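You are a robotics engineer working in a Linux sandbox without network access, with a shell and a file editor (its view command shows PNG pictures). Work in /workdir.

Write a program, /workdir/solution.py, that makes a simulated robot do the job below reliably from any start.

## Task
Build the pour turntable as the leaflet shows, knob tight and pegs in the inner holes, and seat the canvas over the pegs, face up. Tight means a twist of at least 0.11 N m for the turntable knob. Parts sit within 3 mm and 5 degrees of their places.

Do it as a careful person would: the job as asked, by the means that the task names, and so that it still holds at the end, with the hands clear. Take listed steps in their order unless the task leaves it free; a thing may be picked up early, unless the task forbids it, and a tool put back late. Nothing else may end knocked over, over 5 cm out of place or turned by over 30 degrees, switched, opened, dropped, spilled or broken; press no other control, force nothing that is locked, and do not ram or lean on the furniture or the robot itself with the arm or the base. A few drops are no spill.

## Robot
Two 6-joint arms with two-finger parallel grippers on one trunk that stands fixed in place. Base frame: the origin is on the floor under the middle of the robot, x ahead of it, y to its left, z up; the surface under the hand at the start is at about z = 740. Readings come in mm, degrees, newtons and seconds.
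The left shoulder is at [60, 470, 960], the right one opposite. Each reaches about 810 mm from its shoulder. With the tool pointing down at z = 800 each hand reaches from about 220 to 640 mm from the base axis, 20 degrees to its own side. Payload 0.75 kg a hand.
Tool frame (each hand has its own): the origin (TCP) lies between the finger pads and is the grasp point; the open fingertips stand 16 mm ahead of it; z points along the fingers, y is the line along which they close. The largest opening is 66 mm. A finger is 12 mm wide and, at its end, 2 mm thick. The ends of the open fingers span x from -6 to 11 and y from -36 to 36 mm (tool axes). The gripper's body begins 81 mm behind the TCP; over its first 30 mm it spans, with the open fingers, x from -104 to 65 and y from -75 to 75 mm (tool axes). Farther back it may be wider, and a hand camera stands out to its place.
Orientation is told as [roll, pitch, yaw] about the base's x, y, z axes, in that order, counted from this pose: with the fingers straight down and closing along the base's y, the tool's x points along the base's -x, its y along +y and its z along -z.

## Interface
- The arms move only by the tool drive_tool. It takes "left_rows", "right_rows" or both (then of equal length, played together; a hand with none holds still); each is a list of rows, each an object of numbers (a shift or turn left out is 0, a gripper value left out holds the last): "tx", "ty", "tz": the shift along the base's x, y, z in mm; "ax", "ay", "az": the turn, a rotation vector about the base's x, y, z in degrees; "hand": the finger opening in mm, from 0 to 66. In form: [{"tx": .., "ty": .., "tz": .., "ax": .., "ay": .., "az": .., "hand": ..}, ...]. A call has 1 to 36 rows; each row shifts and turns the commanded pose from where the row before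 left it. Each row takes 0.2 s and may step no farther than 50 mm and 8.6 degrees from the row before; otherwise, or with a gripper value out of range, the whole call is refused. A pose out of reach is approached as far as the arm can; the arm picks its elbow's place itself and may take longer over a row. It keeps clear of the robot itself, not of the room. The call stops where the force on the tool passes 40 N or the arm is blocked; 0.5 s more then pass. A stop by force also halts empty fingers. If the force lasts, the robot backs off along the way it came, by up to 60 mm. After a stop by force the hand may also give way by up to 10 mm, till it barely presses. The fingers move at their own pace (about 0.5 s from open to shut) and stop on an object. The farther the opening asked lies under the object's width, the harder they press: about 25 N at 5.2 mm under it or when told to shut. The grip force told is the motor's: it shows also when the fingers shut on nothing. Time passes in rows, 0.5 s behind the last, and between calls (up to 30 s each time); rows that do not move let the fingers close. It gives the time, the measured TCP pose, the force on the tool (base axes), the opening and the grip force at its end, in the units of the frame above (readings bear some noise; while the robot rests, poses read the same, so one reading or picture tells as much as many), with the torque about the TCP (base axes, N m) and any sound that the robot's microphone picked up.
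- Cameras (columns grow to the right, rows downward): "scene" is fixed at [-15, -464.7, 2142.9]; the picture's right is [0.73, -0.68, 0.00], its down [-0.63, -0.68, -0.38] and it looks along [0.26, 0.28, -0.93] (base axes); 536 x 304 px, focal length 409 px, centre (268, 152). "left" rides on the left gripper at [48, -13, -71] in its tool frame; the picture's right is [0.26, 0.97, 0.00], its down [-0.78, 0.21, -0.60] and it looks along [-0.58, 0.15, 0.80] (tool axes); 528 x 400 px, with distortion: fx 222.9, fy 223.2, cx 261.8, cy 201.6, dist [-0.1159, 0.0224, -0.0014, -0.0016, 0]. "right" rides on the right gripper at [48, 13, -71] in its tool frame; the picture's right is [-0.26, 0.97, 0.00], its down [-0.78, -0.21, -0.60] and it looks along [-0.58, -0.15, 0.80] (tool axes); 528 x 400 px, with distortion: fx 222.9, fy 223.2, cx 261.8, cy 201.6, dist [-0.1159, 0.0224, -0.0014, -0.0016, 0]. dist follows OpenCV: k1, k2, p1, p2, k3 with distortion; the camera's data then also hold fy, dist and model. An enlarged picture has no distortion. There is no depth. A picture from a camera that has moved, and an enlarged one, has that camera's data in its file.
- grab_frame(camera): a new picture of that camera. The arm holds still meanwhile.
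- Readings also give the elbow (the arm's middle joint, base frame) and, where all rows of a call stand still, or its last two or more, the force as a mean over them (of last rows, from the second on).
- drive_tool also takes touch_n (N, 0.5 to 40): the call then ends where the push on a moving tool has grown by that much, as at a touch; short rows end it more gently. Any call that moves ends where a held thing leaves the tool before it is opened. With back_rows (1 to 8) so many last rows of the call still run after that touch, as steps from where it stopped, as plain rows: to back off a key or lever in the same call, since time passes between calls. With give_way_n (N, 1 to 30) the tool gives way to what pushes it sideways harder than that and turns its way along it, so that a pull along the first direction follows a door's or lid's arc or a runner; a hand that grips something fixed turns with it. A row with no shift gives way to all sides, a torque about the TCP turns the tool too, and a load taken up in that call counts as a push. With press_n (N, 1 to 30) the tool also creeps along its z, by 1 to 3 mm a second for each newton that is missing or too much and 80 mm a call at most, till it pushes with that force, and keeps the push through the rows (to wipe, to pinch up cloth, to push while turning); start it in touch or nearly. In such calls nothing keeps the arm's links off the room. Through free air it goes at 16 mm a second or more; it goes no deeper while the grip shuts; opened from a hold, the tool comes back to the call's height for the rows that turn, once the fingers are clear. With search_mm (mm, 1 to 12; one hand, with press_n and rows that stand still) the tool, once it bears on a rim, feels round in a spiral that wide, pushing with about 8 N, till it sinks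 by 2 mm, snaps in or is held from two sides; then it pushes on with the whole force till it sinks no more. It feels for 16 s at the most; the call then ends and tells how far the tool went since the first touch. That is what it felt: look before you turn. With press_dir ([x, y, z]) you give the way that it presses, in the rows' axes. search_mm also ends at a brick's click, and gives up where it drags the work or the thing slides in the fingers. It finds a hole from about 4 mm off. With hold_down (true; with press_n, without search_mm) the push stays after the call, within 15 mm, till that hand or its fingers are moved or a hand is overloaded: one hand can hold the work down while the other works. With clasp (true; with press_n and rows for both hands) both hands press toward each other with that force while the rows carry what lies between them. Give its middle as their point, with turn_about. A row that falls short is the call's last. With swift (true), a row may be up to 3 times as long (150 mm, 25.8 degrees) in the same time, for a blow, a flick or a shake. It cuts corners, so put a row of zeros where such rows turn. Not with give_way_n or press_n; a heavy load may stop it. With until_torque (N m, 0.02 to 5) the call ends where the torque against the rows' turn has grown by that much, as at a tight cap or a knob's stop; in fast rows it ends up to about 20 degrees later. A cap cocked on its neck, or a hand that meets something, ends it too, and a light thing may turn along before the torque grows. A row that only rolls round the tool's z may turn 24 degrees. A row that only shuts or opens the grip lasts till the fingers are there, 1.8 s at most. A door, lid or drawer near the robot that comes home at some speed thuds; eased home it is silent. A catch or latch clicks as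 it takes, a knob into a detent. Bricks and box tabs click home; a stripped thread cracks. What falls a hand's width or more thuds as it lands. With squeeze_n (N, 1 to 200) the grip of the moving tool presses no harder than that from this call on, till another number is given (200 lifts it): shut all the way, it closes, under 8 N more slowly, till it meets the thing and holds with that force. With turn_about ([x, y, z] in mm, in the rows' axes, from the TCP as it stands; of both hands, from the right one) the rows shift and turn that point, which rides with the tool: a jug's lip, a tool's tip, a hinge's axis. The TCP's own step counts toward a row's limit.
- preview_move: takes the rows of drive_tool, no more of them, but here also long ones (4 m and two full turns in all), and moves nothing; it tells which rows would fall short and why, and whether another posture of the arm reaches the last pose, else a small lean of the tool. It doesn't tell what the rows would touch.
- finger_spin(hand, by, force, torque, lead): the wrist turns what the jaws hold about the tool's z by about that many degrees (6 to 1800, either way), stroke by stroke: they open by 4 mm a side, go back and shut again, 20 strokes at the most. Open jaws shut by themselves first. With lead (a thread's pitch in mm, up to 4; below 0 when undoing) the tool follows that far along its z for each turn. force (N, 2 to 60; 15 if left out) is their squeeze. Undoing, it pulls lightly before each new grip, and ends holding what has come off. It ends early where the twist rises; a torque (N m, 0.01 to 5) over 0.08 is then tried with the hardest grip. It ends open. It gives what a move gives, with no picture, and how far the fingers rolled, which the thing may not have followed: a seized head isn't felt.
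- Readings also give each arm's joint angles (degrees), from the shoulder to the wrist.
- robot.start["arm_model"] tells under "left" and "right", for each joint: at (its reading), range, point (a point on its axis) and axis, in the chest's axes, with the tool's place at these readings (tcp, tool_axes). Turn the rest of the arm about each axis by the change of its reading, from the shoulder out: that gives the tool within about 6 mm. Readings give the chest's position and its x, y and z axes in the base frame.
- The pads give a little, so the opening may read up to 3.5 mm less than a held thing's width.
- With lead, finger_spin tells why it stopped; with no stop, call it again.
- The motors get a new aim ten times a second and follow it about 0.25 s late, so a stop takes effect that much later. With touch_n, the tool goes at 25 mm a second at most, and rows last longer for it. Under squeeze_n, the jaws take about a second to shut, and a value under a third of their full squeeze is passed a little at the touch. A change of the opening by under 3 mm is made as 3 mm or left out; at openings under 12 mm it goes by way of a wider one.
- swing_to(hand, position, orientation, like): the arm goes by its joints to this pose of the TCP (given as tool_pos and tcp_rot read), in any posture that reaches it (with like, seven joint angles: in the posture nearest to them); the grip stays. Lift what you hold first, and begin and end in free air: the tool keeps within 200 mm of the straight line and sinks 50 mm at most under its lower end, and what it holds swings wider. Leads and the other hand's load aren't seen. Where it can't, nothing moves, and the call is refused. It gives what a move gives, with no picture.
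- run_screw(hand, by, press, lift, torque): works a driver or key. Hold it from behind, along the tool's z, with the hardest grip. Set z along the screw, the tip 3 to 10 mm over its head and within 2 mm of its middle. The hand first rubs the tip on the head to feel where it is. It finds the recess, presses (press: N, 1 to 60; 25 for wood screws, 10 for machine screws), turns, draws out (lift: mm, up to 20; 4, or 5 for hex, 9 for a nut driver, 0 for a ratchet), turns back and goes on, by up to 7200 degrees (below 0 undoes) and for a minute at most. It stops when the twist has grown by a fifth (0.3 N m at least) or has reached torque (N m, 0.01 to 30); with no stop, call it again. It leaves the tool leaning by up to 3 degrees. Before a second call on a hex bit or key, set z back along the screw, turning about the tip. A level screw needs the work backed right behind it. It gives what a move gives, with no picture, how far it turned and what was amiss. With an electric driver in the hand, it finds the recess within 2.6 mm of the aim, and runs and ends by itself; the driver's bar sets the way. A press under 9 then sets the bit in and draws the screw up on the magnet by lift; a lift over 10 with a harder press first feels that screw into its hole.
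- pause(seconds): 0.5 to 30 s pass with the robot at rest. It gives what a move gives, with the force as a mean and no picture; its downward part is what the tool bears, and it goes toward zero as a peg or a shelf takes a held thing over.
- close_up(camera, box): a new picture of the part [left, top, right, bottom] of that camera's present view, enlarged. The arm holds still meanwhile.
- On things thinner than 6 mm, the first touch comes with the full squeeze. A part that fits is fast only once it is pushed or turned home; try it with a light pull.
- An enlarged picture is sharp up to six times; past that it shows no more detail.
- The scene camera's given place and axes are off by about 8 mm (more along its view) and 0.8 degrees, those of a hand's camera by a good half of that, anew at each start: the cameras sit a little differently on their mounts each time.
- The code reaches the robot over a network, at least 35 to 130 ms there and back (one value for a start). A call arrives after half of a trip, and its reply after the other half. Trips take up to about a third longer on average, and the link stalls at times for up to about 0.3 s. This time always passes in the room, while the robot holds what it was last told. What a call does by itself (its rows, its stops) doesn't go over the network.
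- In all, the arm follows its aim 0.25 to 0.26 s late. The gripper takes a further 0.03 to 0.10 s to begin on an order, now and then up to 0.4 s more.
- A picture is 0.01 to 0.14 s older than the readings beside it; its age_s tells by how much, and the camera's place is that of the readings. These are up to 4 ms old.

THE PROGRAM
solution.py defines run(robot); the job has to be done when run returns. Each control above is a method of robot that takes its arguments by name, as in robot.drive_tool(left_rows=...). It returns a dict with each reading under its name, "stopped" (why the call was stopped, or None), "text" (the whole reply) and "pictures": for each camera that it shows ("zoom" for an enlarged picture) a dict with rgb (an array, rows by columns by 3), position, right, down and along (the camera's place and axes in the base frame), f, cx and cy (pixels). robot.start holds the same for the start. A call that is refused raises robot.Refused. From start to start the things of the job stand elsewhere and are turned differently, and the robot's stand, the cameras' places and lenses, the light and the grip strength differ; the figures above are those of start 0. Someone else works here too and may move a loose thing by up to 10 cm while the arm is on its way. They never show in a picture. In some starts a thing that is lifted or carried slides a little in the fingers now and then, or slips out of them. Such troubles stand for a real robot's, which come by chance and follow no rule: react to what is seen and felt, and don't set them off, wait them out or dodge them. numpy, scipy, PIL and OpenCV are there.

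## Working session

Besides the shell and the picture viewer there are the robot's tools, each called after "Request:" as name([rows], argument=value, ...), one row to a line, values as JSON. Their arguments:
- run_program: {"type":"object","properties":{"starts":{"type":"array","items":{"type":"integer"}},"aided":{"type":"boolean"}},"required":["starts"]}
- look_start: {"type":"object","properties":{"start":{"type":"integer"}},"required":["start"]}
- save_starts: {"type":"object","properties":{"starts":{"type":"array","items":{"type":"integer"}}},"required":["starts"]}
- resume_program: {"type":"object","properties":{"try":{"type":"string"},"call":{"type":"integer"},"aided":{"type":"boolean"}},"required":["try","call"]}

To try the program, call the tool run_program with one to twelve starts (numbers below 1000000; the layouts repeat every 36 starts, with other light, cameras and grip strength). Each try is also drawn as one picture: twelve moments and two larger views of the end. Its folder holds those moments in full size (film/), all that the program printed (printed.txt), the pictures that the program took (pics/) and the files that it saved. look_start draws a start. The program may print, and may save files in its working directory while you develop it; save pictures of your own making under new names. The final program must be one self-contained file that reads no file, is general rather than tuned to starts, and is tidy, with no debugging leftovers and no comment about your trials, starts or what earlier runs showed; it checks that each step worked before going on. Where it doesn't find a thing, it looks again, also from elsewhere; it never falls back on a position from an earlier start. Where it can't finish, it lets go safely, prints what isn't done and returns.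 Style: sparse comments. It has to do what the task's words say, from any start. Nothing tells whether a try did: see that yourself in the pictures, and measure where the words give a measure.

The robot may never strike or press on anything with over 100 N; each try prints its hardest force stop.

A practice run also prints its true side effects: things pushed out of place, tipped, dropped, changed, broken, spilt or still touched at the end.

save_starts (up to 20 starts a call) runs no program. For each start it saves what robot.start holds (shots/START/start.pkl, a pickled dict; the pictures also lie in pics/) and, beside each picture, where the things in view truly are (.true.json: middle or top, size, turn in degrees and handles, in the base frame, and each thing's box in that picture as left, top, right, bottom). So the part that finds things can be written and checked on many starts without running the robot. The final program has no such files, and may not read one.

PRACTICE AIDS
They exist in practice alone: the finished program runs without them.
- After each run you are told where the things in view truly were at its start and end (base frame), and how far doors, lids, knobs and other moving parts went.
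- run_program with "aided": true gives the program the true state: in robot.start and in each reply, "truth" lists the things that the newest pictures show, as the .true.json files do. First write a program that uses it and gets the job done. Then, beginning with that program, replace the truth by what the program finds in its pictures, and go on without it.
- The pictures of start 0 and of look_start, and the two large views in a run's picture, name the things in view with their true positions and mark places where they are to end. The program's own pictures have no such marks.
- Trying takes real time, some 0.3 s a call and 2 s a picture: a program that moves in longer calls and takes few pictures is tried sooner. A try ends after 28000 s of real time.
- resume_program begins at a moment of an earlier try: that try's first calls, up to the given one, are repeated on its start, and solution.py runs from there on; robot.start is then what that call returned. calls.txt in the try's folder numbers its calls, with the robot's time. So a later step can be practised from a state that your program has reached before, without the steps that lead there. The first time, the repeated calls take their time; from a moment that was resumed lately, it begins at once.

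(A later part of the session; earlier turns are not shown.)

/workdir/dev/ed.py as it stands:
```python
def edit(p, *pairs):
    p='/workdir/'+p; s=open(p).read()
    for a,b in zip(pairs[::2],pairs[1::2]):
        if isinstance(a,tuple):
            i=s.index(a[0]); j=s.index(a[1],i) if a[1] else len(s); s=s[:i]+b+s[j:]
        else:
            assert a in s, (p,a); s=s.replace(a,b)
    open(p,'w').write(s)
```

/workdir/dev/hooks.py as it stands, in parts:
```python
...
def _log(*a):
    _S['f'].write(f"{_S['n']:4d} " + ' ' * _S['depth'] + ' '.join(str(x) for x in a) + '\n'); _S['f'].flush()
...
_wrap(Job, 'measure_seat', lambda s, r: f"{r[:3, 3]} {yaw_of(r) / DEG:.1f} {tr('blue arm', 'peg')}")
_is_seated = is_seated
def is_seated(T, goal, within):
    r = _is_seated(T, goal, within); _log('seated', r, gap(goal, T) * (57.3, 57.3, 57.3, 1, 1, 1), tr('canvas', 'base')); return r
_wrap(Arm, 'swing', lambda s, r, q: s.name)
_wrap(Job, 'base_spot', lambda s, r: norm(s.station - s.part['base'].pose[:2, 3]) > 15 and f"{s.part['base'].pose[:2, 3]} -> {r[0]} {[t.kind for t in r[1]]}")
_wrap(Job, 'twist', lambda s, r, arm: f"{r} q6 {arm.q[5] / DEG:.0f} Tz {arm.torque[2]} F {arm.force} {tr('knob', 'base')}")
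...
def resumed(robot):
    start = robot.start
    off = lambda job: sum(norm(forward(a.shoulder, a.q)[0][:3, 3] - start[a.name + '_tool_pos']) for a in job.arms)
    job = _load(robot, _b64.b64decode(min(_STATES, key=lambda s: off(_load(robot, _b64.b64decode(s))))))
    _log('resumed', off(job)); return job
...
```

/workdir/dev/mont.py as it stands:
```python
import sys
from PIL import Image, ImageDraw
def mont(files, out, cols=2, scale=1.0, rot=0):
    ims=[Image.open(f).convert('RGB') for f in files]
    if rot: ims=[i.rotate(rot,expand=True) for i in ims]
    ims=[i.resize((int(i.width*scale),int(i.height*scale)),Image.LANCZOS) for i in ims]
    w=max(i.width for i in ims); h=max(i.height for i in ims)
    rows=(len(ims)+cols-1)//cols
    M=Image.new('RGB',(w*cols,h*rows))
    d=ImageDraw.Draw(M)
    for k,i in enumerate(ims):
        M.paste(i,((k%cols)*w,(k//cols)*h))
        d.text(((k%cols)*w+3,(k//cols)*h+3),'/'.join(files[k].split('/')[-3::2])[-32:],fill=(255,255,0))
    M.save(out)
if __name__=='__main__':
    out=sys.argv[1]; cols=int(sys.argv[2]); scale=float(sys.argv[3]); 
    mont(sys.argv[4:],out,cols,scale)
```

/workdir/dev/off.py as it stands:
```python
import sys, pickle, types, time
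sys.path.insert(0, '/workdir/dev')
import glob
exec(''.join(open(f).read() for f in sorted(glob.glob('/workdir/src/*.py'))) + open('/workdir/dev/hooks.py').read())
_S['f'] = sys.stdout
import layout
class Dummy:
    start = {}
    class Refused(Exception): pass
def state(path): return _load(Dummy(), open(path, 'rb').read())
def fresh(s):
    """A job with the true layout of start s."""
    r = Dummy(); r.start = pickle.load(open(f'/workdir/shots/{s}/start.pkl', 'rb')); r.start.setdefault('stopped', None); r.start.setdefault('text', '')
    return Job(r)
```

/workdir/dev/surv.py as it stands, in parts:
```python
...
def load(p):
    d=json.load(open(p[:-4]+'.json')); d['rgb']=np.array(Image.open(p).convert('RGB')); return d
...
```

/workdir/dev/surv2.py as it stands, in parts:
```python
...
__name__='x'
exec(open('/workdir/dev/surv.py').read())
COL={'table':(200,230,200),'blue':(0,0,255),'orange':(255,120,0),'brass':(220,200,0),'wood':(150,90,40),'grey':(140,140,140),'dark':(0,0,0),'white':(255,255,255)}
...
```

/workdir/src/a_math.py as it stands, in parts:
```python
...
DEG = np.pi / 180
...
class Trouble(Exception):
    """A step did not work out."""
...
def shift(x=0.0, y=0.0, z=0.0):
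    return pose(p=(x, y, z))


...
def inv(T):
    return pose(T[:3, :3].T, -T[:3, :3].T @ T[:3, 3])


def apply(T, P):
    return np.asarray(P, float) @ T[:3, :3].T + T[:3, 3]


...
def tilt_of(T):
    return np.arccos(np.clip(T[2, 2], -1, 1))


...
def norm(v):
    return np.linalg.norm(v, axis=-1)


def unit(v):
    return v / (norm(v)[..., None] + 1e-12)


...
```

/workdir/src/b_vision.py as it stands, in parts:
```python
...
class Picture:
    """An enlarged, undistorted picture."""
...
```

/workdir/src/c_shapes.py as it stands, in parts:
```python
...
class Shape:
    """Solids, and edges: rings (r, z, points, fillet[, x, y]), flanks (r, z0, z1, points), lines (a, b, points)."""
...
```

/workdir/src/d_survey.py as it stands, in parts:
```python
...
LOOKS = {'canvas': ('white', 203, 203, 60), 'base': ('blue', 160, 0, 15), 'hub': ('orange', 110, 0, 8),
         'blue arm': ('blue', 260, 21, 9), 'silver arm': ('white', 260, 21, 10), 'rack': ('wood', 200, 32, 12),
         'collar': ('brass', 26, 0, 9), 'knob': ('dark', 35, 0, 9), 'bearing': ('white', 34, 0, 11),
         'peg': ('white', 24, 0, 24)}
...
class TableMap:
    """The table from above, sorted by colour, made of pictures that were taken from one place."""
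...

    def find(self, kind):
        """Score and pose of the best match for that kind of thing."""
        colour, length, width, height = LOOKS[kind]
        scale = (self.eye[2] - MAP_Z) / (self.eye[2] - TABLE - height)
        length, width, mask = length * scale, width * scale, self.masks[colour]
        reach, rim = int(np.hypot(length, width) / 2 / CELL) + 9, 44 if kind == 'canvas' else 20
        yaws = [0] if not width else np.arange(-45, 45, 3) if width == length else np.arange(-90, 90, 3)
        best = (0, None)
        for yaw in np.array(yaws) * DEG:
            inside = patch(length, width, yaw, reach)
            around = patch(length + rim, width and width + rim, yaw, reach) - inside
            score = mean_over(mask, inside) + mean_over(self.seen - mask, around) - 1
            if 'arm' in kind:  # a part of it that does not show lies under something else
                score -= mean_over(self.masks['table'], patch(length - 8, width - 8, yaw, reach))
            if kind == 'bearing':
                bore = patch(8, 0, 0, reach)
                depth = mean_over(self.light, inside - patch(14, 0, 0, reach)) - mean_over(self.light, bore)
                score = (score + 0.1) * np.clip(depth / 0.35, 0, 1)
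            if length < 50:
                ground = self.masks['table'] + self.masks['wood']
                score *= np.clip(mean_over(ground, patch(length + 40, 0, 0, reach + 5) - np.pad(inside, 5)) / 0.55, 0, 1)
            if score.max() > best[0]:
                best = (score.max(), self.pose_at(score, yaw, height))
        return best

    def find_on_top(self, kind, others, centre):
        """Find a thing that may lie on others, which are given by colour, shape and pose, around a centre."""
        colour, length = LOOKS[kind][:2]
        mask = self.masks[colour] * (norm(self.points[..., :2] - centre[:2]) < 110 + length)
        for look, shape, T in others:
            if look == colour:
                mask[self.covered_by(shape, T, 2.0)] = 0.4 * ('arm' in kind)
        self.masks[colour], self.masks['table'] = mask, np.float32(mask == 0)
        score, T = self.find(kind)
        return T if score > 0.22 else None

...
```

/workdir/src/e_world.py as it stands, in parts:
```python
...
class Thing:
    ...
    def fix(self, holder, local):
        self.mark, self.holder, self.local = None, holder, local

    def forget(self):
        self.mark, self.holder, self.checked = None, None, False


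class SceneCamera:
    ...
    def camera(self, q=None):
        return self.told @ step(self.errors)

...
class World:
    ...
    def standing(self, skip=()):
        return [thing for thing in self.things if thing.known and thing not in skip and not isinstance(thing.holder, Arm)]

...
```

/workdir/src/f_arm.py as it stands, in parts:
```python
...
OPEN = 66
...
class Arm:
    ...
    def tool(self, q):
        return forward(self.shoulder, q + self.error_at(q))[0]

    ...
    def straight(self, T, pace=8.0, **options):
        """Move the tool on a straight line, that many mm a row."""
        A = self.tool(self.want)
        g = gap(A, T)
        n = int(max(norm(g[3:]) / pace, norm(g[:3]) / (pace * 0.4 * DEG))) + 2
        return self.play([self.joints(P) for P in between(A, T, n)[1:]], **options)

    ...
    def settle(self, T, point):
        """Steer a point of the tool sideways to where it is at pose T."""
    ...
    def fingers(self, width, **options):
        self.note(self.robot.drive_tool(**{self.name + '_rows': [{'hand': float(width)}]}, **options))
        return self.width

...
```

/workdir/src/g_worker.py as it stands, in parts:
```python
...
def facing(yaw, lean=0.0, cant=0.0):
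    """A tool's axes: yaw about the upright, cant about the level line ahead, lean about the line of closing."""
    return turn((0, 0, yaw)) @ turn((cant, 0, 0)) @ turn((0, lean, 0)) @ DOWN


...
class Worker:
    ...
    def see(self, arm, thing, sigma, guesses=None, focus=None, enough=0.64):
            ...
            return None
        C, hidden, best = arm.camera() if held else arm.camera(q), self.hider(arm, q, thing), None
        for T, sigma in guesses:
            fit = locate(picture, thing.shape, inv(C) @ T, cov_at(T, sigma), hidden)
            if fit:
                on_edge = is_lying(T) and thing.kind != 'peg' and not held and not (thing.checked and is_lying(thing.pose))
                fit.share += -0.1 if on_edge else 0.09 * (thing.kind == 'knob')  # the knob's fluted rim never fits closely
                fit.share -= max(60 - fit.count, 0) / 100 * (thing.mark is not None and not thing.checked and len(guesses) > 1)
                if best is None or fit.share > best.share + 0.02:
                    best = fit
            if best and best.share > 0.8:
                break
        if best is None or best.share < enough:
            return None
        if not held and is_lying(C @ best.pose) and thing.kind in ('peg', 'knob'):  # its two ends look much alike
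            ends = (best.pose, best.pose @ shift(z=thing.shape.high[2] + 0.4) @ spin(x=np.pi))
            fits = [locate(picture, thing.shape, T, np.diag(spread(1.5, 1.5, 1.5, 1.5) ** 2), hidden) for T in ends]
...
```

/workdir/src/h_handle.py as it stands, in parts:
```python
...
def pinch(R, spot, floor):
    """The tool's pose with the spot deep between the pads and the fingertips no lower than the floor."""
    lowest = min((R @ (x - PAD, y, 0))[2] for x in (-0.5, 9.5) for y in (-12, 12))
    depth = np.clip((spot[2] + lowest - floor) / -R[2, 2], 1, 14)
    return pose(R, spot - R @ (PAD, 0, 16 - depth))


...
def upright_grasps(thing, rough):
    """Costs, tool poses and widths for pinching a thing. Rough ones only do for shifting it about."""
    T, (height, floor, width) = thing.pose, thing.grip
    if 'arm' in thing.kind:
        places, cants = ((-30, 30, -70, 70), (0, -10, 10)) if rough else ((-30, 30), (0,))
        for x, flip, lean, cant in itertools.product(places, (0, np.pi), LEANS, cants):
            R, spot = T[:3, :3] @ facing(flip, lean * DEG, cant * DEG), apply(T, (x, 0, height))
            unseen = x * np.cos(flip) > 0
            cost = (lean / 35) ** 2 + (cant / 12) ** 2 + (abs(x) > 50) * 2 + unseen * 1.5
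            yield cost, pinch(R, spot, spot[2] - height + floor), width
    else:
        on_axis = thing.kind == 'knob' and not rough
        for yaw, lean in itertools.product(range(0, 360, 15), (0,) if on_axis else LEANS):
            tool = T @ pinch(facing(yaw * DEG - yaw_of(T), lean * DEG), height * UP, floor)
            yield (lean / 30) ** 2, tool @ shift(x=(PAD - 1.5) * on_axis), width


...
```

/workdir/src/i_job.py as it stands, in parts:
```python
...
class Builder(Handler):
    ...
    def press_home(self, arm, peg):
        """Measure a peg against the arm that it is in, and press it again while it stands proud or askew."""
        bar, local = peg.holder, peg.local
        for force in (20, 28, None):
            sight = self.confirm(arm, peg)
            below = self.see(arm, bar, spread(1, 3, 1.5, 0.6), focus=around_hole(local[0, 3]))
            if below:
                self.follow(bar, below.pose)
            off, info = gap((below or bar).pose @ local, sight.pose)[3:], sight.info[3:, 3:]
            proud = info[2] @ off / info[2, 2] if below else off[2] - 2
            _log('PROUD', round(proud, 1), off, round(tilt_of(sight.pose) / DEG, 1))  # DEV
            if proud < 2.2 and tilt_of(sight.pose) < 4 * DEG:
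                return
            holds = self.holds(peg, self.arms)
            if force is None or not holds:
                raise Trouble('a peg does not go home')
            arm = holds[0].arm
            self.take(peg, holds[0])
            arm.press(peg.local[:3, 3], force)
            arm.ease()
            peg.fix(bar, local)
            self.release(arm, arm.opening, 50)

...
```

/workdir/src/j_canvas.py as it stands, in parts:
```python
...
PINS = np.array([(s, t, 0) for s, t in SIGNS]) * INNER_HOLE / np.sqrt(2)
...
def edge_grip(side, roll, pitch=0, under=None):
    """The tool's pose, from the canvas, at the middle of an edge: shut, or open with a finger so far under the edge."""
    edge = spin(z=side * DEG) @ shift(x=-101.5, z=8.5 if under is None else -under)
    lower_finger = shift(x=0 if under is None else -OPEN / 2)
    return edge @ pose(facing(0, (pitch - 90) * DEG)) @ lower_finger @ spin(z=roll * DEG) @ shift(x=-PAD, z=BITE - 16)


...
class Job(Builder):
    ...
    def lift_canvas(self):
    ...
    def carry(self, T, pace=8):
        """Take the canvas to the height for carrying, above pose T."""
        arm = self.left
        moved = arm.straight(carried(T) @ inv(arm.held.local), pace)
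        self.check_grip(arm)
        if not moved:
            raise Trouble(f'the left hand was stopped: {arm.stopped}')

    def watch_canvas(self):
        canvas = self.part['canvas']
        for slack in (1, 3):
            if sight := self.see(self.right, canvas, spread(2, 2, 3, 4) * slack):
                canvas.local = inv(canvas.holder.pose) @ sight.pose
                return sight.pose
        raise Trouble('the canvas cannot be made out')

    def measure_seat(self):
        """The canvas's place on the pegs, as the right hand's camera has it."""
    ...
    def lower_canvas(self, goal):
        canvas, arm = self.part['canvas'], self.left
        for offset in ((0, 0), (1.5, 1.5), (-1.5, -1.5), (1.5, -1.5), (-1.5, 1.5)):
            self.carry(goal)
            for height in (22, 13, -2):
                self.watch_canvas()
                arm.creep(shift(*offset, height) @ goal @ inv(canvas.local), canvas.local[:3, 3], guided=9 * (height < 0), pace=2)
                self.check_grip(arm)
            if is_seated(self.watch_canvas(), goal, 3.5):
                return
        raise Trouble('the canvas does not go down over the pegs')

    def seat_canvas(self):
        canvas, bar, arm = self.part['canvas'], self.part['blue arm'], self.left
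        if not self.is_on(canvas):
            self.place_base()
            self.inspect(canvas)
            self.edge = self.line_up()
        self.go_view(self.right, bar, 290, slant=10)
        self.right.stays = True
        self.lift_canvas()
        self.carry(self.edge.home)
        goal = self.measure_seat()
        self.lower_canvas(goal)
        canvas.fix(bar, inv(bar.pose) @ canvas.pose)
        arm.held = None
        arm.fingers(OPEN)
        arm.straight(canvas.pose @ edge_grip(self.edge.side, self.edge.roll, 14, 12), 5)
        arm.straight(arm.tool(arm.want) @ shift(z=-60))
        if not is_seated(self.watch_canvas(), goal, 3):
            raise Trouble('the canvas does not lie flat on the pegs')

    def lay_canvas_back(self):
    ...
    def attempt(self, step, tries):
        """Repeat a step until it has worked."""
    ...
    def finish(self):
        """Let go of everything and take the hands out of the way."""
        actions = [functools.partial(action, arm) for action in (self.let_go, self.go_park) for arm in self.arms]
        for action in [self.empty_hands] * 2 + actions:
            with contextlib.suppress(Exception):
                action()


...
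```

```bash
cd /workdir && f() { grep -A$3 "DROPPED $2" runs/048_start$1/log.txt | grep -v "read_map\|swing\|plan .* none\|TROUBLE dropped" | cut -c1-150; }; echo 111; f 111 silver 80 | grep -v "rub " | head -42; echo 90; f 90 silver 150 | head -40
```

```text
111
 455  DROPPED silver arm [([471.0, -206.0, 793.0], 78.0, 22)] base [([411.0, -117.0, 790.0], -150.0, 0)]
 455  inspect silver arm
 458   see r silver arm share 0.40 n 85 d 196 off 6.6 FAILED
 459   see r silver arm share 0.81 n 95 d 193 off 3.2 err [ -9.7  62.2 -48. ] yaw 4.3 tilt 98.5/22
 459   learn silver arm [ 456.4 -161.6  750. ] err [-10.5  40.  -43. ] yaw -35.1 tilt 90.0/22
 459  move_aside silver arm
 459   TROUBLE the silver arm cannot be reached
 459  inspect silver arm
 469   see r silver arm share 0.73 n 171 d 201 off 18.4 err [ 24.1   2.  -43.2] yaw -0.0 tilt 91.8/22
 469   learn silver arm [ 500.7 -205.2  750. ] err [ 23.8   2.1 -43. ] yaw -0.0 tilt 90.2/22
 470   see r peg share 0.60 n 64 d 202 off 11.3 FAILED
 470  plan silver arm right cost 4.6 lean 12 open 22 q [ 31.  48.  73.  -7.  70. -40.] -> [ 516. -328.  747.] q [  1.  59.  63.  34.  96. -39.]
 470  move_aside silver arm
 470   plan silver arm right cost 4.6 lean 12 open 22 q [ 31.  48.  73.  -7.  70. -40.] -> [ 516. -328.  747.] q [  1.  59.  63.  34.  96. -39.]
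 472   see r silver arm share 0.81 n 128 d 152 off 4.4 err [ 22.9  -2.2 -43.2] yaw -0.1 tilt 91.3/22
 472   learn silver arm [ 499.6 -209.6  750. ] err [ 22.7  -2.3 -43. ] yaw -0.1 tilt 90.2/22
 481   creep -> 30.8 n 7 entry: lat 4.2 3.9 3.8 ang 1.3 F0 19.5 after: maxlat 3.8 maxFxy 11.2 maxF 0.0 end F 18.4 21.5 25.0
 482   TROUBLE the hand did not get down to the silver arm
 482  inspect silver arm
 486   see r silver arm share 0.39 n 217 d 204 off 15.5 FAILED
 487   see r silver arm share 0.61 n 112 d 140 off 12.8 FAILED
 489   see r silver arm share 0.35 n 147 d 209 off 24.0 FAILED
 490   see r silver arm share 0.62 n 195 d 138 off 29.7 FAILED
 499   see r silver arm share 0.87 n 247 d 203 off 2.4 err [4.8 3.3 0.2] yaw 0.3 tilt 0.4/0
 499   learn silver arm [ 491.7 -206.6  740.1] err [4.7 3.4 0.1] yaw 0.3 tilt 0.1/0
 500   see r peg share 0.57 n 89 d 192 off 9.7 FAILED
 500  move_aside silver arm
 500   push silver arm 18.0 [ 526.1 -227.1  740.1]
 502    see r silver arm share 0.86 n 237 d 130 off 0.9 err [5.6 3.1 0.2] yaw 0.2 tilt 0.2/0
 502    learn silver arm [ 492.7 -206.7  740.1] err [5.7 3.3 0.1] yaw 0.2 tilt 0.1/0
 522    creep -> 0.3 n 19 entry: lat 0.7 0.5 0.5 ang 0.2 F0 2.1 after: maxlat 0.5 maxFxy 1.1 maxF 0.0 end F 2.8 2.7 2.1
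 525  inspect silver arm
 528   see r silver arm share 0.83 n 276 d 200 off 1.3 err [ 5.3  3.6 -0.3] yaw 0.3 tilt 0.4/0
 528   learn silver arm [ 528.3 -227.6  740. ] err [5.3 3.4 0. ] yaw 0.3 tilt 0.0/0
 529   see r peg share 0.35 n 107 d 217 off 8.8 FAILED
 529  plan silver arm right cost 3.2 lean 18 open 38 q [ 20.  38.  95.  22.  36. -52.] -> [ 417. -114.  807.] q [ 35.  30.  96.  23.  48. -66.]
 531  see r silver arm share 0.86 n 217 d 154 off 0.7 err [ 5.1  4.  -0.3] yaw 0.4 tilt 0.2/0
 531  learn silver arm [ 528.  -227.1  739.9] err [ 5.   3.9 -0.1] yaw 0.4 tilt 0.0/0
 542  creep -> 0.4 n 9 entry: lat 1.0 0.7 0.2 ang 0.3 F0 4.0 after: maxlat 0.2 maxFxy 5.7 maxF 0.0 end F 3.8 4.4 4.2
 543  take width 19.3
 546  see r silver arm share 0.81 n 59 d 118 off 0.4 err [ 5.   3.9 -0.4] yaw 0.5 tilt 0.8/0 moved [-0.2 -1.1  0.3  0.2  0.1 -0.3]
 548  see r blue arm share 0.79 n 157 d 157 off 2.1 err [3.9 1.7 0.4] yaw 0.1 tilt 0.5/180
90
 371  DROPPED silver arm [([473.0, -168.0, 798.0], 131.0, 24)] base [([415.0, -124.0, 790.0], 28.0, 0)]
 371  inspect silver arm
 374   see r silver arm share 0.36 n 38 d 191 off 7.2 FAILED
 375   see r silver arm share 0.80 n 92 d 201 off 8.8 err [-18.7  31.2 -52.8] yaw -4.9 tilt 99.6/24
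 375   learn silver arm [ 456.9 -133.7  750. ] err [-17.1  28.4 -48. ] yaw 39.0 tilt 90.0/24
 375  move_aside silver arm
 375   TROUBLE the silver arm cannot be reached
 375  inspect silver arm
 401   see l silver arm share 0.06 n 49 d 238 off 41.6 FAILED
 402   see l silver arm share 0.93 n 170 d 288 off 15.1 err [ 96.8 255.   23.1] yaw -77.5 tilt 4.7/24
 402   learn silver arm [569.8  87.5 815.1] err [ 96.8 255.   23.1] yaw -77.5 tilt 4.7/24
 402  plan silver arm right cost 4.0 lean 46 open 38 q [ 46.  60.  47.  15.  28. -19.] -> [ 412. -127.  807.] q [  26.   45.   76.   39.   76. -122.]
 405  see r silver arm share 0.22 n 58 d 177 off 96.3 FAILED
 405  TROUBLE the silver arm is no longer where it was
 405  inspect silver arm
 408   see r silver arm share 0.14 n 173 d 253 off 102.7 FAILED
 409   see r silver arm share 0.16 n 123 d 218 off 25.8 FAILED
 411   see r silver arm share 0.21 n 166 d 256 off 89.3 FAILED
 412   see r silver arm share 0.26 n 108 d 222 off 66.1 FAILED
 437   see l silver arm share 0.11 n 86 d 237 off 36.5 FAILED
 438   see l silver arm share 0.94 n 161 d 285 off 15.3 err [ 93.1 260.5  25. ] yaw -76.9 tilt 4.8/24
 438   learn silver arm [566.1  93.  817. ] err [ 93.1 260.5  25. ] yaw -76.9 tilt 4.8/24
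 438  plan silver arm right cost 3.8 lean 46 open 38 q [ 47.  60.  46.  15.  28. -19.] -> [ 412. -127.  807.] q [  26.   45.   76.   39.   76. -122.]
 441  see r silver arm no fit FAILED
 441  TROUBLE the silver arm is no longer where it was
 441  inspect silver arm
 446   see l silver arm share 0.45 n 111 d 238 off 108.9 FAILED
 447   see l silver arm share 0.35 n 85 d 257 off 116.8 FAILED
 449   see l silver arm share 0.48 n 103 d 225 off 95.9 FAILED
 450   see l silver arm share 0.40 n 51 d 213 off 90.6 FAILED
 474   see l silver arm share 0.16 n 84 d 237 off 40.4 FAILED
 475   see l silver arm share 0.83 n 179 d 265 off 21.2 err [112.3 276.2  30.4] yaw -77.9 tilt 4.2/24
 475   learn silver arm [585.4 108.6 822.4] err [112.3 276.2  30.4] yaw -77.9 tilt 4.2/24
 475  plan silver arm right cost 5.6 lean 54 open 38 q [ 47.  63.  43.  18.  21. -22.] -> [ 412. -127.  807.] q [  24.   48.   74.   45.   81. -125.]
 478  see r silver arm share 0.18 n 276 d 209 off 47.3 FAILED
 478  TROUBLE the silver arm is no longer where it was
 478  inspect silver arm
 483   see l silver arm share 0.17 n 88 d 323 off 205.3 FAILED
 485   see l silver arm share 0.51 n 92 d 263 off 152.8 FAILED
 510   see l silver arm share 0.00 n 73 d 240 off 35.2 FAILED
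```

```bash
cd /workdir && python3 dev/mont.py /tmp/m.png 3 0.5 runs/048_start82/ov/0721*jpg runs/048_start82/ov/0783*jpg runs/048_start82/ov/0468*jpg runs/048_start90/ov/0402*jpg runs/048_start111/ov/0469*jpg runs/048_start111/ov/0472*jpg; ls dev; grep -n "hiders" dev/*.py | head -5
```

```text
Gbase.pkl
L
S
c1.py
cr.py
depth.py
dry.py
e1.py
e2.py
e3.py
e4.py
e5.py
e6.py
e7.py
ed.py
elib.py
f1.py
fitlib.py
hooks.py
j1.py
j2.py
j3.py
k1.py
k2.py
k3.py
k4.py
k5.py
kin.py
knob.py
layout.py
mont.py
obs0.pkl
off.py
p1.py
p2.py
rect.py
s1.py
s2.py
s3.py
s4.py
stat.py
surv.py
surv2.py
t1.py
v1.py
v2.py
v3.py
v4.py
v5.py
v6.py
vis.py
x1.py
x10.py
x11.py
x2.py
x3.py
x4.py
x5.py
x6.py
x7.py
x8.py
x9.py
dev/depth.py:7:    others=[(M,SHAPES[n] if isinstance(n,str) else finger_shape(n),g) for M,n,g in d['hiders']]
dev/fitlib.py:6:    H=[(M,SHAPES[n] if isinstance(n,str) else finger_shape(n),g) for M,n,g in d['hiders'] or []]
dev/hooks.py:62:                  hiders=getattr(hidden, 'others', None)), open(nm + '.pkl', 'wb'))
dev/knob.py:9:    o=[(M,SHAPES[s] if isinstance(s,str) else finger_shape(s),g) for M,s,g in d['hiders']]
dev/knob.py:20:    if not d.get('hiders'): return
```

View /tmp/m.png

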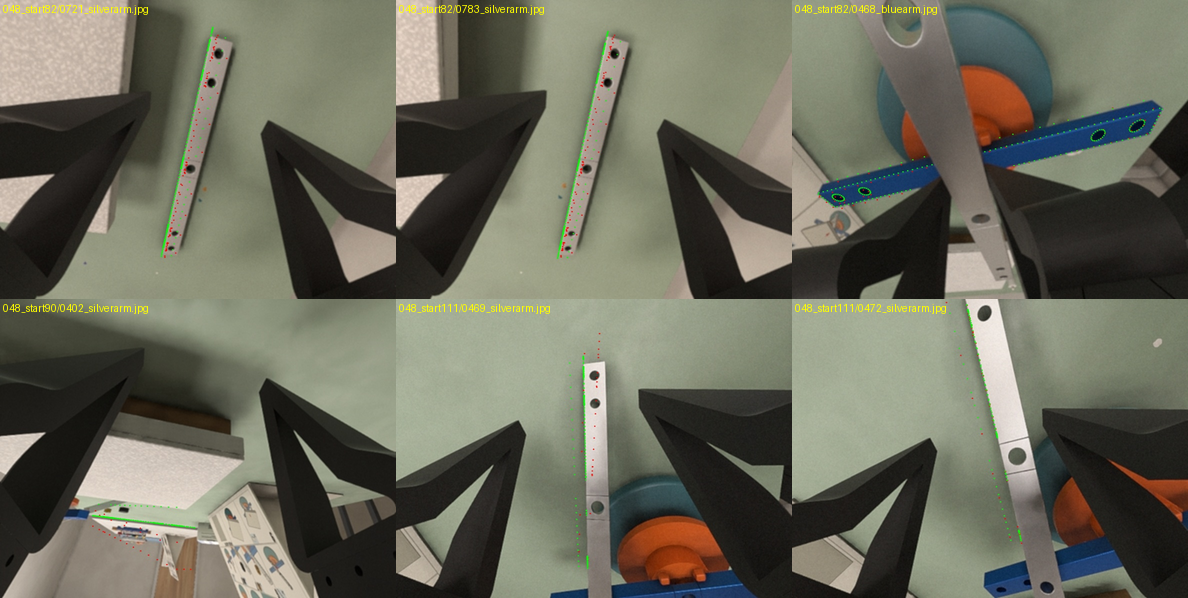

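```bash
cd /workdir && cat > /tmp/e.py <<'E'
exec(open('/workdir/dev/ed.py').read())
edit('src/g_worker.py', '''                if best is None or fit.share > best.share + 0.02:''', '''                if 'arm' in thing.kind and thing.mark and not (thing.checked and not on_edge):
                    fit.share -= 0.5 * (abs(unit(inv(fit.pose)[:3, 3])[2]) < 0.2)  # edge-on, it would fit any straight line
                if best is None or fit.share > best.share + 0.02:''')
edit('src/h_handle.py', '''            R, spot = T[:3, :3] @ facing(flip, lean * DEG, cant * DEG), apply(T, (x, 0, height))
''', '', "yield cost, pinch(R, spot, spot[2] - height + floor), width", "yield cost, T @ pinch(facing(flip, lean * DEG, cant * DEG), np.array([x, 0, height]), floor), width")
E
python3 /tmp/e.py; cat dev/surv.py | head -30; ls runs/048_start90/state*; python3 - <<'E'
import json, glob
for f in sorted(glob.glob('/workdir/runs/048_start90/pics/*.json')):
    d = json.load(open(f))
    if d['position'][2] > 2000: print(f.split('/')[-1], end=' ')
E
grep -n "read_map" runs/048_start90/log.txt | sed -n 3,14p | cut -c1-70
```

```text
"""Survey regression over the saved runs."""
import sys, json, os, re
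sys.path.insert(0,'/workdir/dev')
exec(open('/workdir/dev/off.py').read())
from PIL import Image
_S['f'] = open('/dev/null','w')
NAME={'turntable base':'base','thrust bearing':'bearing','turntable hub':'hub','blue turntable arm':'blue arm','silver turntable arm':'silver arm','brass collar':'collar','canvas peg':'peg','class canvas':'canvas','turntable knob':'knob','turntable leaflet':'leaflet'}
def load(p):
    d=json.load(open(p[:-4]+'.json')); d['rgb']=np.array(Image.open(p).convert('RGB')); return d
def survey_of(run):
    s=int(run.split('start')[1]); pics=[]
    for p in sorted(glob.glob(run+'/pics/0[01]?_zoom.png')):
        d=load(p)
        if d['position'][2]>1500: pics.append(Picture(d))
        elif pics: break
    if len(pics)<2: return None
    job=fresh(s%36); job.robot.start['pictures']['scene']=load(run+'/pics/000_scene.png')
    job=Job(job.robot)
    return s,job,pics
if __name__=='__main__':
    done=set()
    for run in sorted(glob.glob('/workdir/runs/0[1-9]*'),reverse=True):
        s=int(run.split('start')[1])
        if s in done or (sys.argv[1:] and str(s) not in sys.argv[1:]): continue
        r=survey_of(run)
        if not r: continue
        done.add(s); s,job,pics=r
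        job.read_map(job.scene,None,pics)
        T=[(NAME[t['name']],np.array(t['centre'][:2],float)) for t in layout.things(s%36) if t['name'] in NAME]
        off=[]
runs/048_start90/state_0000.bin
runs/048_start90/state_0044.bin
runs/048_start90/state_0064.bin
runs/048_start90/state_0157.bin
runs/048_start90/state_0260.bin
runs/048_start90/state_0350.bin
runs/048_start90/state_0515.bin
92: 195   read_map base[412, -127] hub[534, -86] blue[615, -319] silv[
126: 298   read_map base[412, -127] blue[431, -264] silv[530, -390] co
168: 383   read_map base[412, -127] silv? coll[455, -543] knob[523, -4
169: 385   read_map base[412, -127] silv? coll[455, -543] knob[523, -4
171: 389   read_map base[412, -127] silv? coll[455, -543] knob[523, -4
172: 392   read_map base[412, -127] silv? coll[455, -543] knob[523, -4
173: 395   read_map base[412, -127] silv? coll[455, -543] knob[523, -4
174: 398   read_map base[412, -127] silv[639, 193] coll[455, -543] kno
187: 419   read_map base[412, -127] silv? coll[455, -543] knob[523, -4
188: 421   read_map base[412, -127] silv? coll[455, -543] knob[523, -4
190: 425   read_map base[412, -127] silv? coll[455, -543] knob[523, -4
191: 428   read_map base[412, -127] silv? coll[455, -543] knob[523, -4
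```

```bash
cd /workdir && cat > /tmp/t13.py <<'E'
exec(open('/workdir/dev/surv.py').read().split('def survey_of')[0])
run = '/workdir/runs/048_start90'
job = state(run + '/state_0515.bin')
ps = [(p, load(p)) for p in sorted(glob.glob(run + '/pics/*_zoom.png'))]
ps = [(p, d) for p, d in ps if d['position'][2] > 1500][-4:]; print([p[-12:] for p, d in ps])
pics = [Picture(d) for p, d in ps]
thing = job.part['silver arm']; thing.forget(); print(thing.leads)
table = TableMap(pics, job.scene.camera())
raw = table.masks['white'].copy()
base = job.part['base']
others = [(LOOKS.get(other.kind, LOOKS[thing.kind])[0], other.shape, other.pose) for other in job.world.standing()]
T = table.find_on_top(thing.kind, others + [('white', Shape(base.shape.solids[2:]), base.pose)], base.middle)
print(table.find('silver arm'))
cv2.imwrite('/tmp/m.png', np.vstack([raw[:260, 150:520] * 255, table.masks['white'][:260, 150:520] * 255]))
E
python3 /tmp/t13.py 2>&1 | tail -8
```

```text
[ WARN:0@6.444] global loadsave.cpp:1063 imwrite_ Unsupported depth image for selected encoder is fallbacked to CV_8U.
['539_zoom.png', '540_zoom.png', '541_zoom.png', '542_zoom.png']
[]
(np.float32(0.17878881), array([[   0.7,    0.7,    0. ,  448.6],
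       [  -0.7,    0.7,    0. , -175.4],
       [   0. ,    0. ,    1. ,  740. ],
       [   0. ,    0. ,    0. ,    1. ]]))
```

View /tmp/m.png

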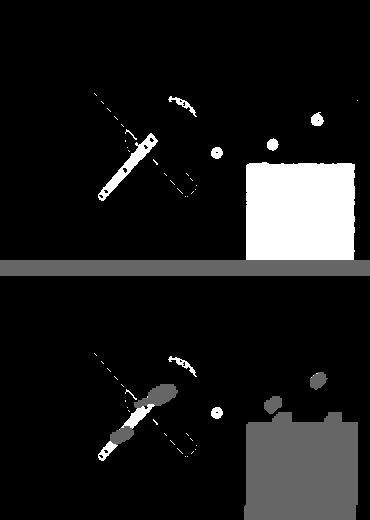

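```bash
cd /workdir && cat > /tmp/e.py <<'E'
exec(open('/workdir/dev/ed.py').read())
edit('src/d_survey.py', "    def find(self, kind):", "    def find(self, kind, stretch=1.0):",
"length, width, mask = length * scale, width * scale", "length, width, mask = length * scale * stretch, width * scale",
'''        score, T = self.find(kind)
        return T if score > 0.22 else None''', '''        stretches = (0.65, 0.8, 1, 1.15) if 'arm' in kind else (1, 1.2)
        score, T = max((self.find(kind, stretch) for stretch in stretches), key=lambda match: match[0])
        return T if score > 0.25 else None''')
E
python3 /tmp/e.py; echo "print(T[:2,3], table.find('silver arm', .65)[0])" >> /tmp/t13.py; python3 /tmp/t13.py 2>&1 | tail -1; grep -A60 "DROPPED blue" runs/048_start73/log.txt | grep -v "read_map\|swing\|plan .* none\|TROUBLE dropped" | cut -c1-140 | head -24;  grep "DROPPED" runs/048_start*/log.txt | cut -c14-100
```

```text
[ 484.7 -207.4] 0.507136
 305  DROPPED blue arm [([354.0, -69.0, 794.0], -47.0, 2)] base [([389.0, -40.0, 790.0], 121.0, 0)]
 305  inspect blue arm
 308   see r blue arm share 0.85 n 120 d 202 off 14.4 err [  6.6  12.6 -44.2] yaw 0.9 tilt 91.4/2
 308   learn blue arm [364.5 -52.6 750. ] err [  6.2  12.3 -44. ] yaw 0.9 tilt 90.1/2
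 308  move_aside blue arm
 308   TROUBLE the blue arm cannot be reached
 308  inspect blue arm
 324   see l blue arm no fit FAILED
 325   see l blue arm share 0.68 n 61 d 150 off 16.1 FAILED
 327   see l blue arm no fit FAILED
 328   see l blue arm share 0.92 n 189 d 165 off 12.9 err [ 14.  261.4  41.2] yaw 40.3 tilt 26.6/2
 328   learn blue arm [370.7 192.4 829.9] err [ 14.  261.4  41.2] yaw 40.3 tilt 26.6/2
 328  plan blue arm left cost 3.0 lean 45 open 38 q [ -62.   15.  132.   79.   37. -126.] -> [382. -39. 807.] q [-59.  41.  74.   4.  47. -2
 331  see l blue arm share 0.40 n 44 d 142 off 116.3 FAILED
 331  TROUBLE the blue arm is no longer where it was
 331  inspect blue arm
 334   see l blue arm share 0.55 n 97 d 215 off 65.4 FAILED
 335   see l blue arm share 0.80 n 71 d 192 off 85.5 err [ 97.7 224.5  67. ] yaw 41.9 tilt 96.2/2
 335   learn blue arm [451.8 161.5 861.6] err [ 97.7 224.5  67. ] yaw 41.9 tilt 96.2/2
 335  plan blue arm left cost 14.2 lean 60 open 22 q [ -52.   24.  110.   88.   42. -124.] -> [516. 486. 747.] q [ 23.  46.  95. -72.  55.  
 335  move_aside blue arm
 335   plan blue arm left cost 14.2 lean 60 open 22 q [ -52.   24.  110.   88.   42. -124.] -> [516. 486. 747.] q [ 23.  46.  95. -72.  55. 
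 337   see l blue arm share 0.45 n 177 d 120 off 31.1 FAILED
 337   TROUBLE the blue arm is no longer where it was
t111/log.txt: 146  DROPPED bearing [([479.0, -105.0, 767.0], 49.0, 4)] base [([411.0, -
t111/log.txt: 258  DROPPED hub [([391.0, -230.0, 768.0], -48.0, 13)] base [([411.0, -11
t111/log.txt: 364  DROPPED blue arm [([314.0, -192.0, 746.0], -80.0, 180)] base [([411.
t111/log.txt: 455  DROPPED silver arm [([471.0, -206.0, 793.0], 78.0, 22)] base [([411.
t42/log.txt: 159  DROPPED bearing [([439.0, -54.0, 778.0], -80.0, 91)] base [([436.0, -
t42/log.txt: 298  DROPPED hub [([192.0, -262.0, 16.0], 8.0, 0)] base [([436.0, -89.0, 7
t73/log.txt:  92  DROPPED bearing [([371.0, 5.0, 768.0], 63.0, 176)] base [([389.0, -40
t73/log.txt: 197  DROPPED hub [([369.0, 57.0, 771.0], 120.0, 17)] base [([389.0, -40.0,
t73/log.txt: 305  DROPPED blue arm [([354.0, -69.0, 794.0], -47.0, 2)] base [([389.0, -
t73/log.txt: 447  DROPPED silver arm [([448.0, -180.0, 746.0], 15.0, 0)] base [([389.0,
t73/log.txt: 549  DROPPED collar [([194.0, -51.0, 746.0], -138.0, 0)] base [([389.0, -4
t82/log.txt: 135  DROPPED bearing [([387.0, -91.0, 767.0], -141.0, 4)] base [([451.0, -
t82/log.txt: 230  DROPPED hub [([381.0, -190.0, 766.0], 174.0, 11)] base [([451.0, -80.
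t82/log.txt: 336  DROPPED blue arm [([426.0, -129.0, 866.0], 16.0, 1)] base [([451.0, -
t82/log.txt: 428  DROPPED silver arm [([506.0, -191.0, 787.0], -85.0, 19)] base [([451.
t90/log.txt:  86  DROPPED bearing [([399.0, -150.0, 772.0], -71.0, 167)] base [([415.0,
t90/log.txt: 181  DROPPED hub [([532.0, -83.0, 767.0], -29.0, 12)] base [([415.0, -124.
t90/log.txt: 284  DROPPED blue arm [([429.0, -264.0, 746.0], -167.0, 0)] base [([415.0,
t90/log.txt: 371  DROPPED silver arm [([473.0, -168.0, 798.0], 131.0, 24)] base [([415.
```

```bash
cd /workdir && cat > /tmp/t14.py <<'E'
exec(open('/workdir/dev/off.py').read())
import re
for run in sorted(glob.glob('/workdir/runs/04[5-8]_*')):
    for l in open(run + '/log.txt'):
        m = re.match(r'\s*(\d+)\s+see . (blue|silver) arm share ([\d.]+) .* err \[(.*?)\] yaw (\S+) tilt (\S+)/(\d+)', l)
        if m and 'moved' not in l:
            d = pickle.load(open(f'{run}/ov/{int(m[1]):04d}_{m[2]}arm.pkl', 'rb'))
            c = unit(inv(d['pose'])[:3, 3])[2]; e = norm(np.array(m[4].split(), float)); bad = e > 15 or abs(float(m[6]) - float(m[7])) > 10
            if bad and m[7] != '180' or abs(c) < 0.35: print(run[-12:], m[1], m[2], m[3], f'cos {c:.2f} err {e:.0f} tilt {m[6]}/{m[7]}')
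E
python3 /tmp/t14.py
```

```text
/045_start58 716 silver 0.94 cos 0.32 err 5 tilt 0.3/0
/046_start50 486 silver 0.83 cos 0.34 err 11 tilt 23.2/25
048_start111 459 silver 0.81 cos 0.06 err 79 tilt 98.5/22
048_start111 469 silver 0.73 cos 0.07 err 50 tilt 91.8/22
048_start111 472 silver 0.81 cos 0.09 err 49 tilt 91.3/22
/048_start73 308 blue 0.85 cos 0.07 err 46 tilt 91.4/2
/048_start73 328 blue 0.92 cos 0.07 err 265 tilt 26.6/2
/048_start73 335 blue 0.80 cos 0.07 err 254 tilt 96.2/2
/048_start73 454 silver 0.91 cos 0.08 err 125 tilt 39.9/0
/048_start82 352 blue 0.72 cos 0.88 err 142 tilt 0.8/1
/048_start82 354 blue 0.74 cos 0.87 err 142 tilt 0.5/1
/048_start82 721 silver 0.78 cos 0.07 err 7 tilt 92.5/0
/048_start82 723 silver 0.68 cos -0.21 err 6 tilt 90.1/0
/048_start82 783 silver 0.80 cos 0.07 err 5 tilt 92.6/0
/048_start82 785 silver 0.78 cos 0.08 err 19 tilt 90.5/0
/048_start82 837 silver 0.78 cos 0.07 err 5 tilt 93.0/0
/048_start82 839 silver 0.76 cos 0.08 err 19 tilt 90.6/0
/048_start82 892 silver 0.79 cos 0.07 err 5 tilt 92.3/0
/048_start82 894 silver 0.76 cos 0.08 err 19 tilt 90.6/0
/048_start90 375 silver 0.80 cos 0.06 err 64 tilt 99.6/24
/048_start90 402 silver 0.93 cos 0.04 err 274 tilt 4.7/24
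/048_start90 438 silver 0.94 cos 0.04 err 278 tilt 4.8/24
/048_start90 475 silver 0.83 cos 0.05 err 300 tilt 4.2/24
/048_start90 511 silver 0.94 cos 0.04 err 278 tilt 4.9/24
```

```bash
cd /workdir && for d in runs/03[5-9]_* runs/04[0-5]_*; do grep -q "seated" $d/log.txt && echo "$(basename $d) $(grep seated $d/log.txt | tail -2 | sed 's/.*seated//; s/, 790.0.*//; s/\.0//g' | tr '\n' '|' | cut -c1-230)"; done; sed -n '/measure_seat/,$p' runs/045_start45/log.txt | cut -c1-200
```

```text
035_start20  True [ 0.1 -0.   0.1 -0.2  0.3 -2.7] [([430, -59, 850], -101, 0), ([429, -59| True [ 0.2  0.1  0.1 -0.1  0.3  0.3] [([430, -59, 852], -101, 0), ([429, -59|
035_start36  True [ 0.3 -0.   0.2 -0.3  0.4 -1.7] [([431, -135, 852], -91, 0), ([431, -136| True [-0.3  0.3  0.2 -0.3  0.2  0.6] [([431, -135, 852], -91, 0), ([431, -136|
035_start47  True [ 0.3  0.3  0.2  1.2  2.1 -2.1] [([398, -20, 851], -114, 0), ([395, -21| True [0.3 0.  0.1 1.2 2.2 0.8] [([397, -20, 852], -114, 0), ([395, -21|
035_start57  True [ 0.1  0.   0.  -0.9  0.3 -1.9] [([471, -119, 851], -90, 0), ([471, -119| True [ 0.2 -0.  -0.1 -0.6  0.4  0.9] [([471, -119, 852], -90, 0), ([471, -119|
035_start86  True [ 0.2  0.1 -0.1 -0.1 -0.1 -2. ] [([360, -2, 851], -86, 0), ([361, -2| True [ 0.2  0.2 -0.2 -0.1  0.3  0.4] [([360, -1, 852], -86, 0), ([361, -2|
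037_start39  True [ 0.3 -0.1 -0.1  0.5 -0.3 -1.9] [([420, -125, 851], -98, 0), ([420, -124| True [-0.2  0.  -0.1  1.  -0.6  0.4] [([421, -125, 852], -98, 0), ([420, -124|
037_start43  True [ 0.1  0.2  0.2  0.   0.  -2.3] [([398, -34, 851], -92, 0), ([399, -35| True [-0.1  0.2  0.1  0.  -0.2  0.6] [([399, -35, 852], -92, 0), ([399, -35|
037_start46  True [ 0.  -0.3 -0.  -0.6  0.  -1.9] [([456, -88, 851], -76, 0), ([456, -88| True [ 0.1  0.  -0.1 -0.1 -0.  -0.2] [([456, -88, 852], -77, 0), ([456, -88|
037_start48  True [ 0.1  0.3  0.   0.3  0.1 -2. ] [([416, -140, 851], -94, 0), ([415, -140| True [-0.5  0.1  0.2  0.1  0.2  0.5] [([416, -140, 852], -94, 0), ([415, -140|
037_start49  True [ 0.2  0.2 -0.2  1.3 -2.  -2.6] [([419, -64, 853], -107, 3), ([420, -65| True [-0.1  0.1 -0.1 -0.3  0.5 -0.2] [([419, -64, 852], -107, 0), ([420, -65|
037_start54  True [-0.1 -0.1  0.2  1.5  0.3 -2.4] [([425, -112, 851], -95, 0), ([424, -112| True [-0.2  0.2  0.2  1.5  0.4  0.5] [([425, -112, 852], -95, 0), ([424, -112|
037_start55  True [-0.9  0.3  0.2  0.6 -0.9 -0.7] [([392, -25, 855], -101, 2), ([391, -24| True [ 0.   0.1 -0.2  1.2 -1.3  0.3] [([392, -25, 852], -102, 0), ([391, -24|
037_start59  True [-0.1  0.1 -0.   0.9  1.9 -2.2] [([374, -21, 849], -74, 4), ([373, -22| True [-0.3 -0.  -0.3  1.8  1.3 -0.4] [([374, -21, 852], -74, 0), ([373, -22|
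037_start76  True [ 0.1 -0.1 -0.  -0.1  0.3 -2.2] [([368, -16, 851], -119, 0), ([367, -16| True [-0.1 -0.1 -0.1 -0.1  0.4  0.3] [([368, -16, 852], -119, 0), ([367, -16|
040_start8  True [ 0.3 -0.1  0.1  0.9 -0.2 -2.3] [([434, -61, 851], -86, 0), ([433, -61| True [ 0.4  0.2 -0.1  0.9 -0.1  1.1] [([434, -61, 852], -86, 0), ([433, -61|
045_start37  True [ 0.4 -0.   0.3  0.5  0.3 -2.5] [([385, -25, 852], -84, 0), ([385, -26| True [-0.1 -0.2  0.1  0.5  0.5  0.4] [([385, -25, 852], -84, 0), ([385, -26|
045_start38  True [ 0.3 -0.   0.   0.   0.2 -1.6] [([420, -120, 851], -99, 1), ([420, -120| True [-0.2  0.3  0.   0.2  0.   0.4] [([421, -120, 852], -99, 0), ([420, -120|
045_start45  True [ 0.5  0.5  0.1 -0.5 -0.9 -1.6] [([443, -63, 856], -74, 2), ([446, -65| True [ 0.1 -0.2  0.3 -1.9  1.7  0.1] [([443, -63, 852], -74, 0), ([446, -65|
045_start52  True [-0.2 -0.3  0.3  1.3 -0.1 -2. ] [([422, -67, 851], -108, 0), ([421, -66| True [-0.3  0.   0.3  1.4 -0.1  0.5] [([422, -67, 852], -108, 0), ([421, -66|
045_start53  True [-0.2  0.1 -0.3 -1.1 -0.1 -2.8] [([443, -101, 850], -68, 0), ([443, -101| True [-0.3  0.1 -0.3 -1.  -0.1  0.3] [([443, -101, 852], -68, 0), ([443, -101|
045_start56  True [ 0.3  0.2  0.1 -0.   0.4 -2.5] [([423, -78, 851], -100, 0), ([423, -78| True [-0.1  0.4 -0.1  0.1  0.4  0.7] [([423, -78, 852], -100, 0), ([423, -78|
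045_start58  True [ 0.6  0.4  0.2 -0.7  0.5 -2. ] [([382, -68, 851], -94, 1), ([382, -69| True [-0.1 -0.   0.2 -0.6  0.6  0.8] [([382, -68, 853], -94, 0), ([382, -69|
045_start72  True [ 0.1 -0.1 -0.2 -1.7 -0.2 -1.6] [([413, -128, 850], -87, 2), ([415, -128| True [ 0.1  0.1 -0.2 -1.7 -0.5  0.3] [([413, -128, 852], -87, 0), ([415, -128|
045_start87  True [ 0.1  0.2 -0.1 -0.3  1.2 -2.1] [([442, -78, 851], -96, 0), ([441, -79| True [ 0.1  0.  -0.2 -0.1  1.3  0.8] [([442, -78, 852], -96, 0), ([441, -79|
 734  measure_seat [442.6 -63.  842.6] 15.8 [([446.0, -64.0, 813.0], 151.0, 0), ([365.0, -19.0, 830.0], -180.0, 1), ([490.0, 16.0, 830.0], -34.0, 2), ([400.0, -145.0, 830.0], -170.0, 2), ([526.0, -109
 737  see r canvas share 0.91 n 164 d 236 off 4.4 err [-0.6 -0.8 -5.4] yaw -0.0 tilt 1.3/1
 740  creep -> 0.3 n 3 entry: lat 3.3 1.5 0.1 ang 0.5 F0 2.3 after: maxlat 0.1 maxFxy 4.6 maxF 0.0 end F 2.3 2.3 2.0
 741  see r canvas share 0.91 n 165 d 243 off 2.3 err [-0.1 -2.1 -7.3] yaw -0.1 tilt 0.6/2
 747  creep -> -0.0 n 6 entry: lat 1.3 0.5 0.4 ang 0.6 F0 1.4 after: maxlat 0.8 maxFxy 2.3 maxF 0.0 end F 1.4 0.7 1.8
 748  see r canvas share 0.87 n 168 d 248 off 3.2 err [-0.7  0.6 -7.3] yaw -0.2 tilt 0.3/2
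 754  creep -> -0.1 n 6 entry: lat 3.5 ang 0.4 F0 3.5 after: maxlat 3.5 maxFxy 6.4 maxF 3.5 end F 2.5 2.3 3.6
 755  see r canvas share 0.89 n 173 d 261 off 2.2 err [-0.6 -1.1 -6.5] yaw -0.2 tilt 0.7/2
 755  seated True [ 0.5  0.5  0.1 -0.5 -0.9 -1.6] [([443.0, -63.0, 856.0], -74.0, 2), ([446.0, -65.0, 790.0], 24.0, 0)]
 759  see r canvas share 0.98 n 173 d 258 off 3.4 err [-2.7  1.1 -0.7] yaw 0.1 tilt 0.3/0
 759  seated True [ 0.1 -0.2  0.3 -1.9  1.7  0.1] [([443.0, -63.0, 852.0], -74.0, 0), ([446.0, -65.0, 790.0], 24.0, 0)]
 761 END t=976 real=1435 in calls 1265
```

```bash
cd /workdir && cat > /tmp/e.py <<'E'
exec(open('/workdir/dev/ed.py').read())
edit('src/j_canvas.py', '''def is_seated(T, goal, within):
    off = apply(inv(goal) @ T, PINS)
    return np.abs(off[:, 2]).max() < within and norm(off.mean(0)[:2]) < within
''', '''def misfit(T, goal):
    """How far the canvas is from its seat: in height at the worst peg, and sideways."""
    off = apply(inv(goal) @ T, PINS)
    return np.abs(off[:, 2]).max(), norm(off.mean(0)[:2])
''',
'''            if is_seated(self.watch_canvas(), goal, 3.5):
                return
''', '''            if max(misfit(self.watch_canvas(), goal)) < 3.5:
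                for _ in range(3):
                    if misfit(canvas.pose, goal)[1] > 0.9:
                        arm.settle(shift(*(goal - canvas.pose)[:2, 3]) @ arm.pose, canvas.local[:3, 3])
                        self.watch_canvas()
                return
''',
'''        self.lift_canvas()
        self.carry(self.edge.home)
        goal = self.measure_seat()
        self.lower_canvas(goal)
        canvas.fix(bar, inv(bar.pose) @ canvas.pose)
        arm.held = None
        arm.fingers(OPEN)
        arm.straight(canvas.pose @ edge_grip(self.edge.side, self.edge.roll, 14, 12), 5)
        arm.straight(arm.tool(arm.want) @ shift(z=-60))
        if not is_seated(self.watch_canvas(), goal, 3):
            raise Trouble('the canvas does not lie flat on the pegs')
''', '''        for within in (1.9, 2.2, 2.7):
            self.lift_canvas()
            self.carry(self.edge.home)
            goal = self.measure_seat()
            self.lower_canvas(goal)
            canvas.fix(bar, inv(bar.pose) @ canvas.pose)
            arm.held = None
            arm.fingers(OPEN)
            arm.straight(canvas.pose @ edge_grip(self.edge.side, self.edge.roll, 14, 12), 5)
            arm.straight(arm.tool(arm.want) @ shift(z=-60))
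            height, aside = misfit(self.watch_canvas(), goal)
            if height < 3 and aside < within:
                return
        raise Trouble('the canvas does not lie flat and centred on the pegs')
''')
edit('dev/hooks.py', '''_is_seated = is_seated
def is_seated(T, goal, within):
    r = _is_seated(T, goal, within); _log('seated', r, gap''', '''_misfit = misfit
def misfit(T, goal):
    r = _misfit(T, goal); _log('seated', np.array(r), gap''')
edit('src/i_job.py', "            _log('PROUD', round(proud, 1), off, round(tilt_of(sight.pose) / DEG, 1))  # DEV\n", "")
E
python3 /tmp/e.py; cat > dev/x12.py <<'E'
def experiment(robot):
    job = resumed(robot); job.attempt(job.seat_canvas, 3); _log('AGAIN'); job.attempt(job.seat_canvas, 3); job.finish()
E
ls runs/045_start45/state* | tail -3; grep "attempt seat" runs/045_start45/log.txt runs/045_start72/log.txt
```

```text
runs/045_start45/state_0641.bin
runs/045_start45/state_0703.bin
runs/045_start45/state_0761.bin
runs/045_start45/log.txt: 703 attempt seat_canvas t=886 real=1337
runs/045_start72/log.txt: 717 attempt seat_canvas t=963 real=1467
```

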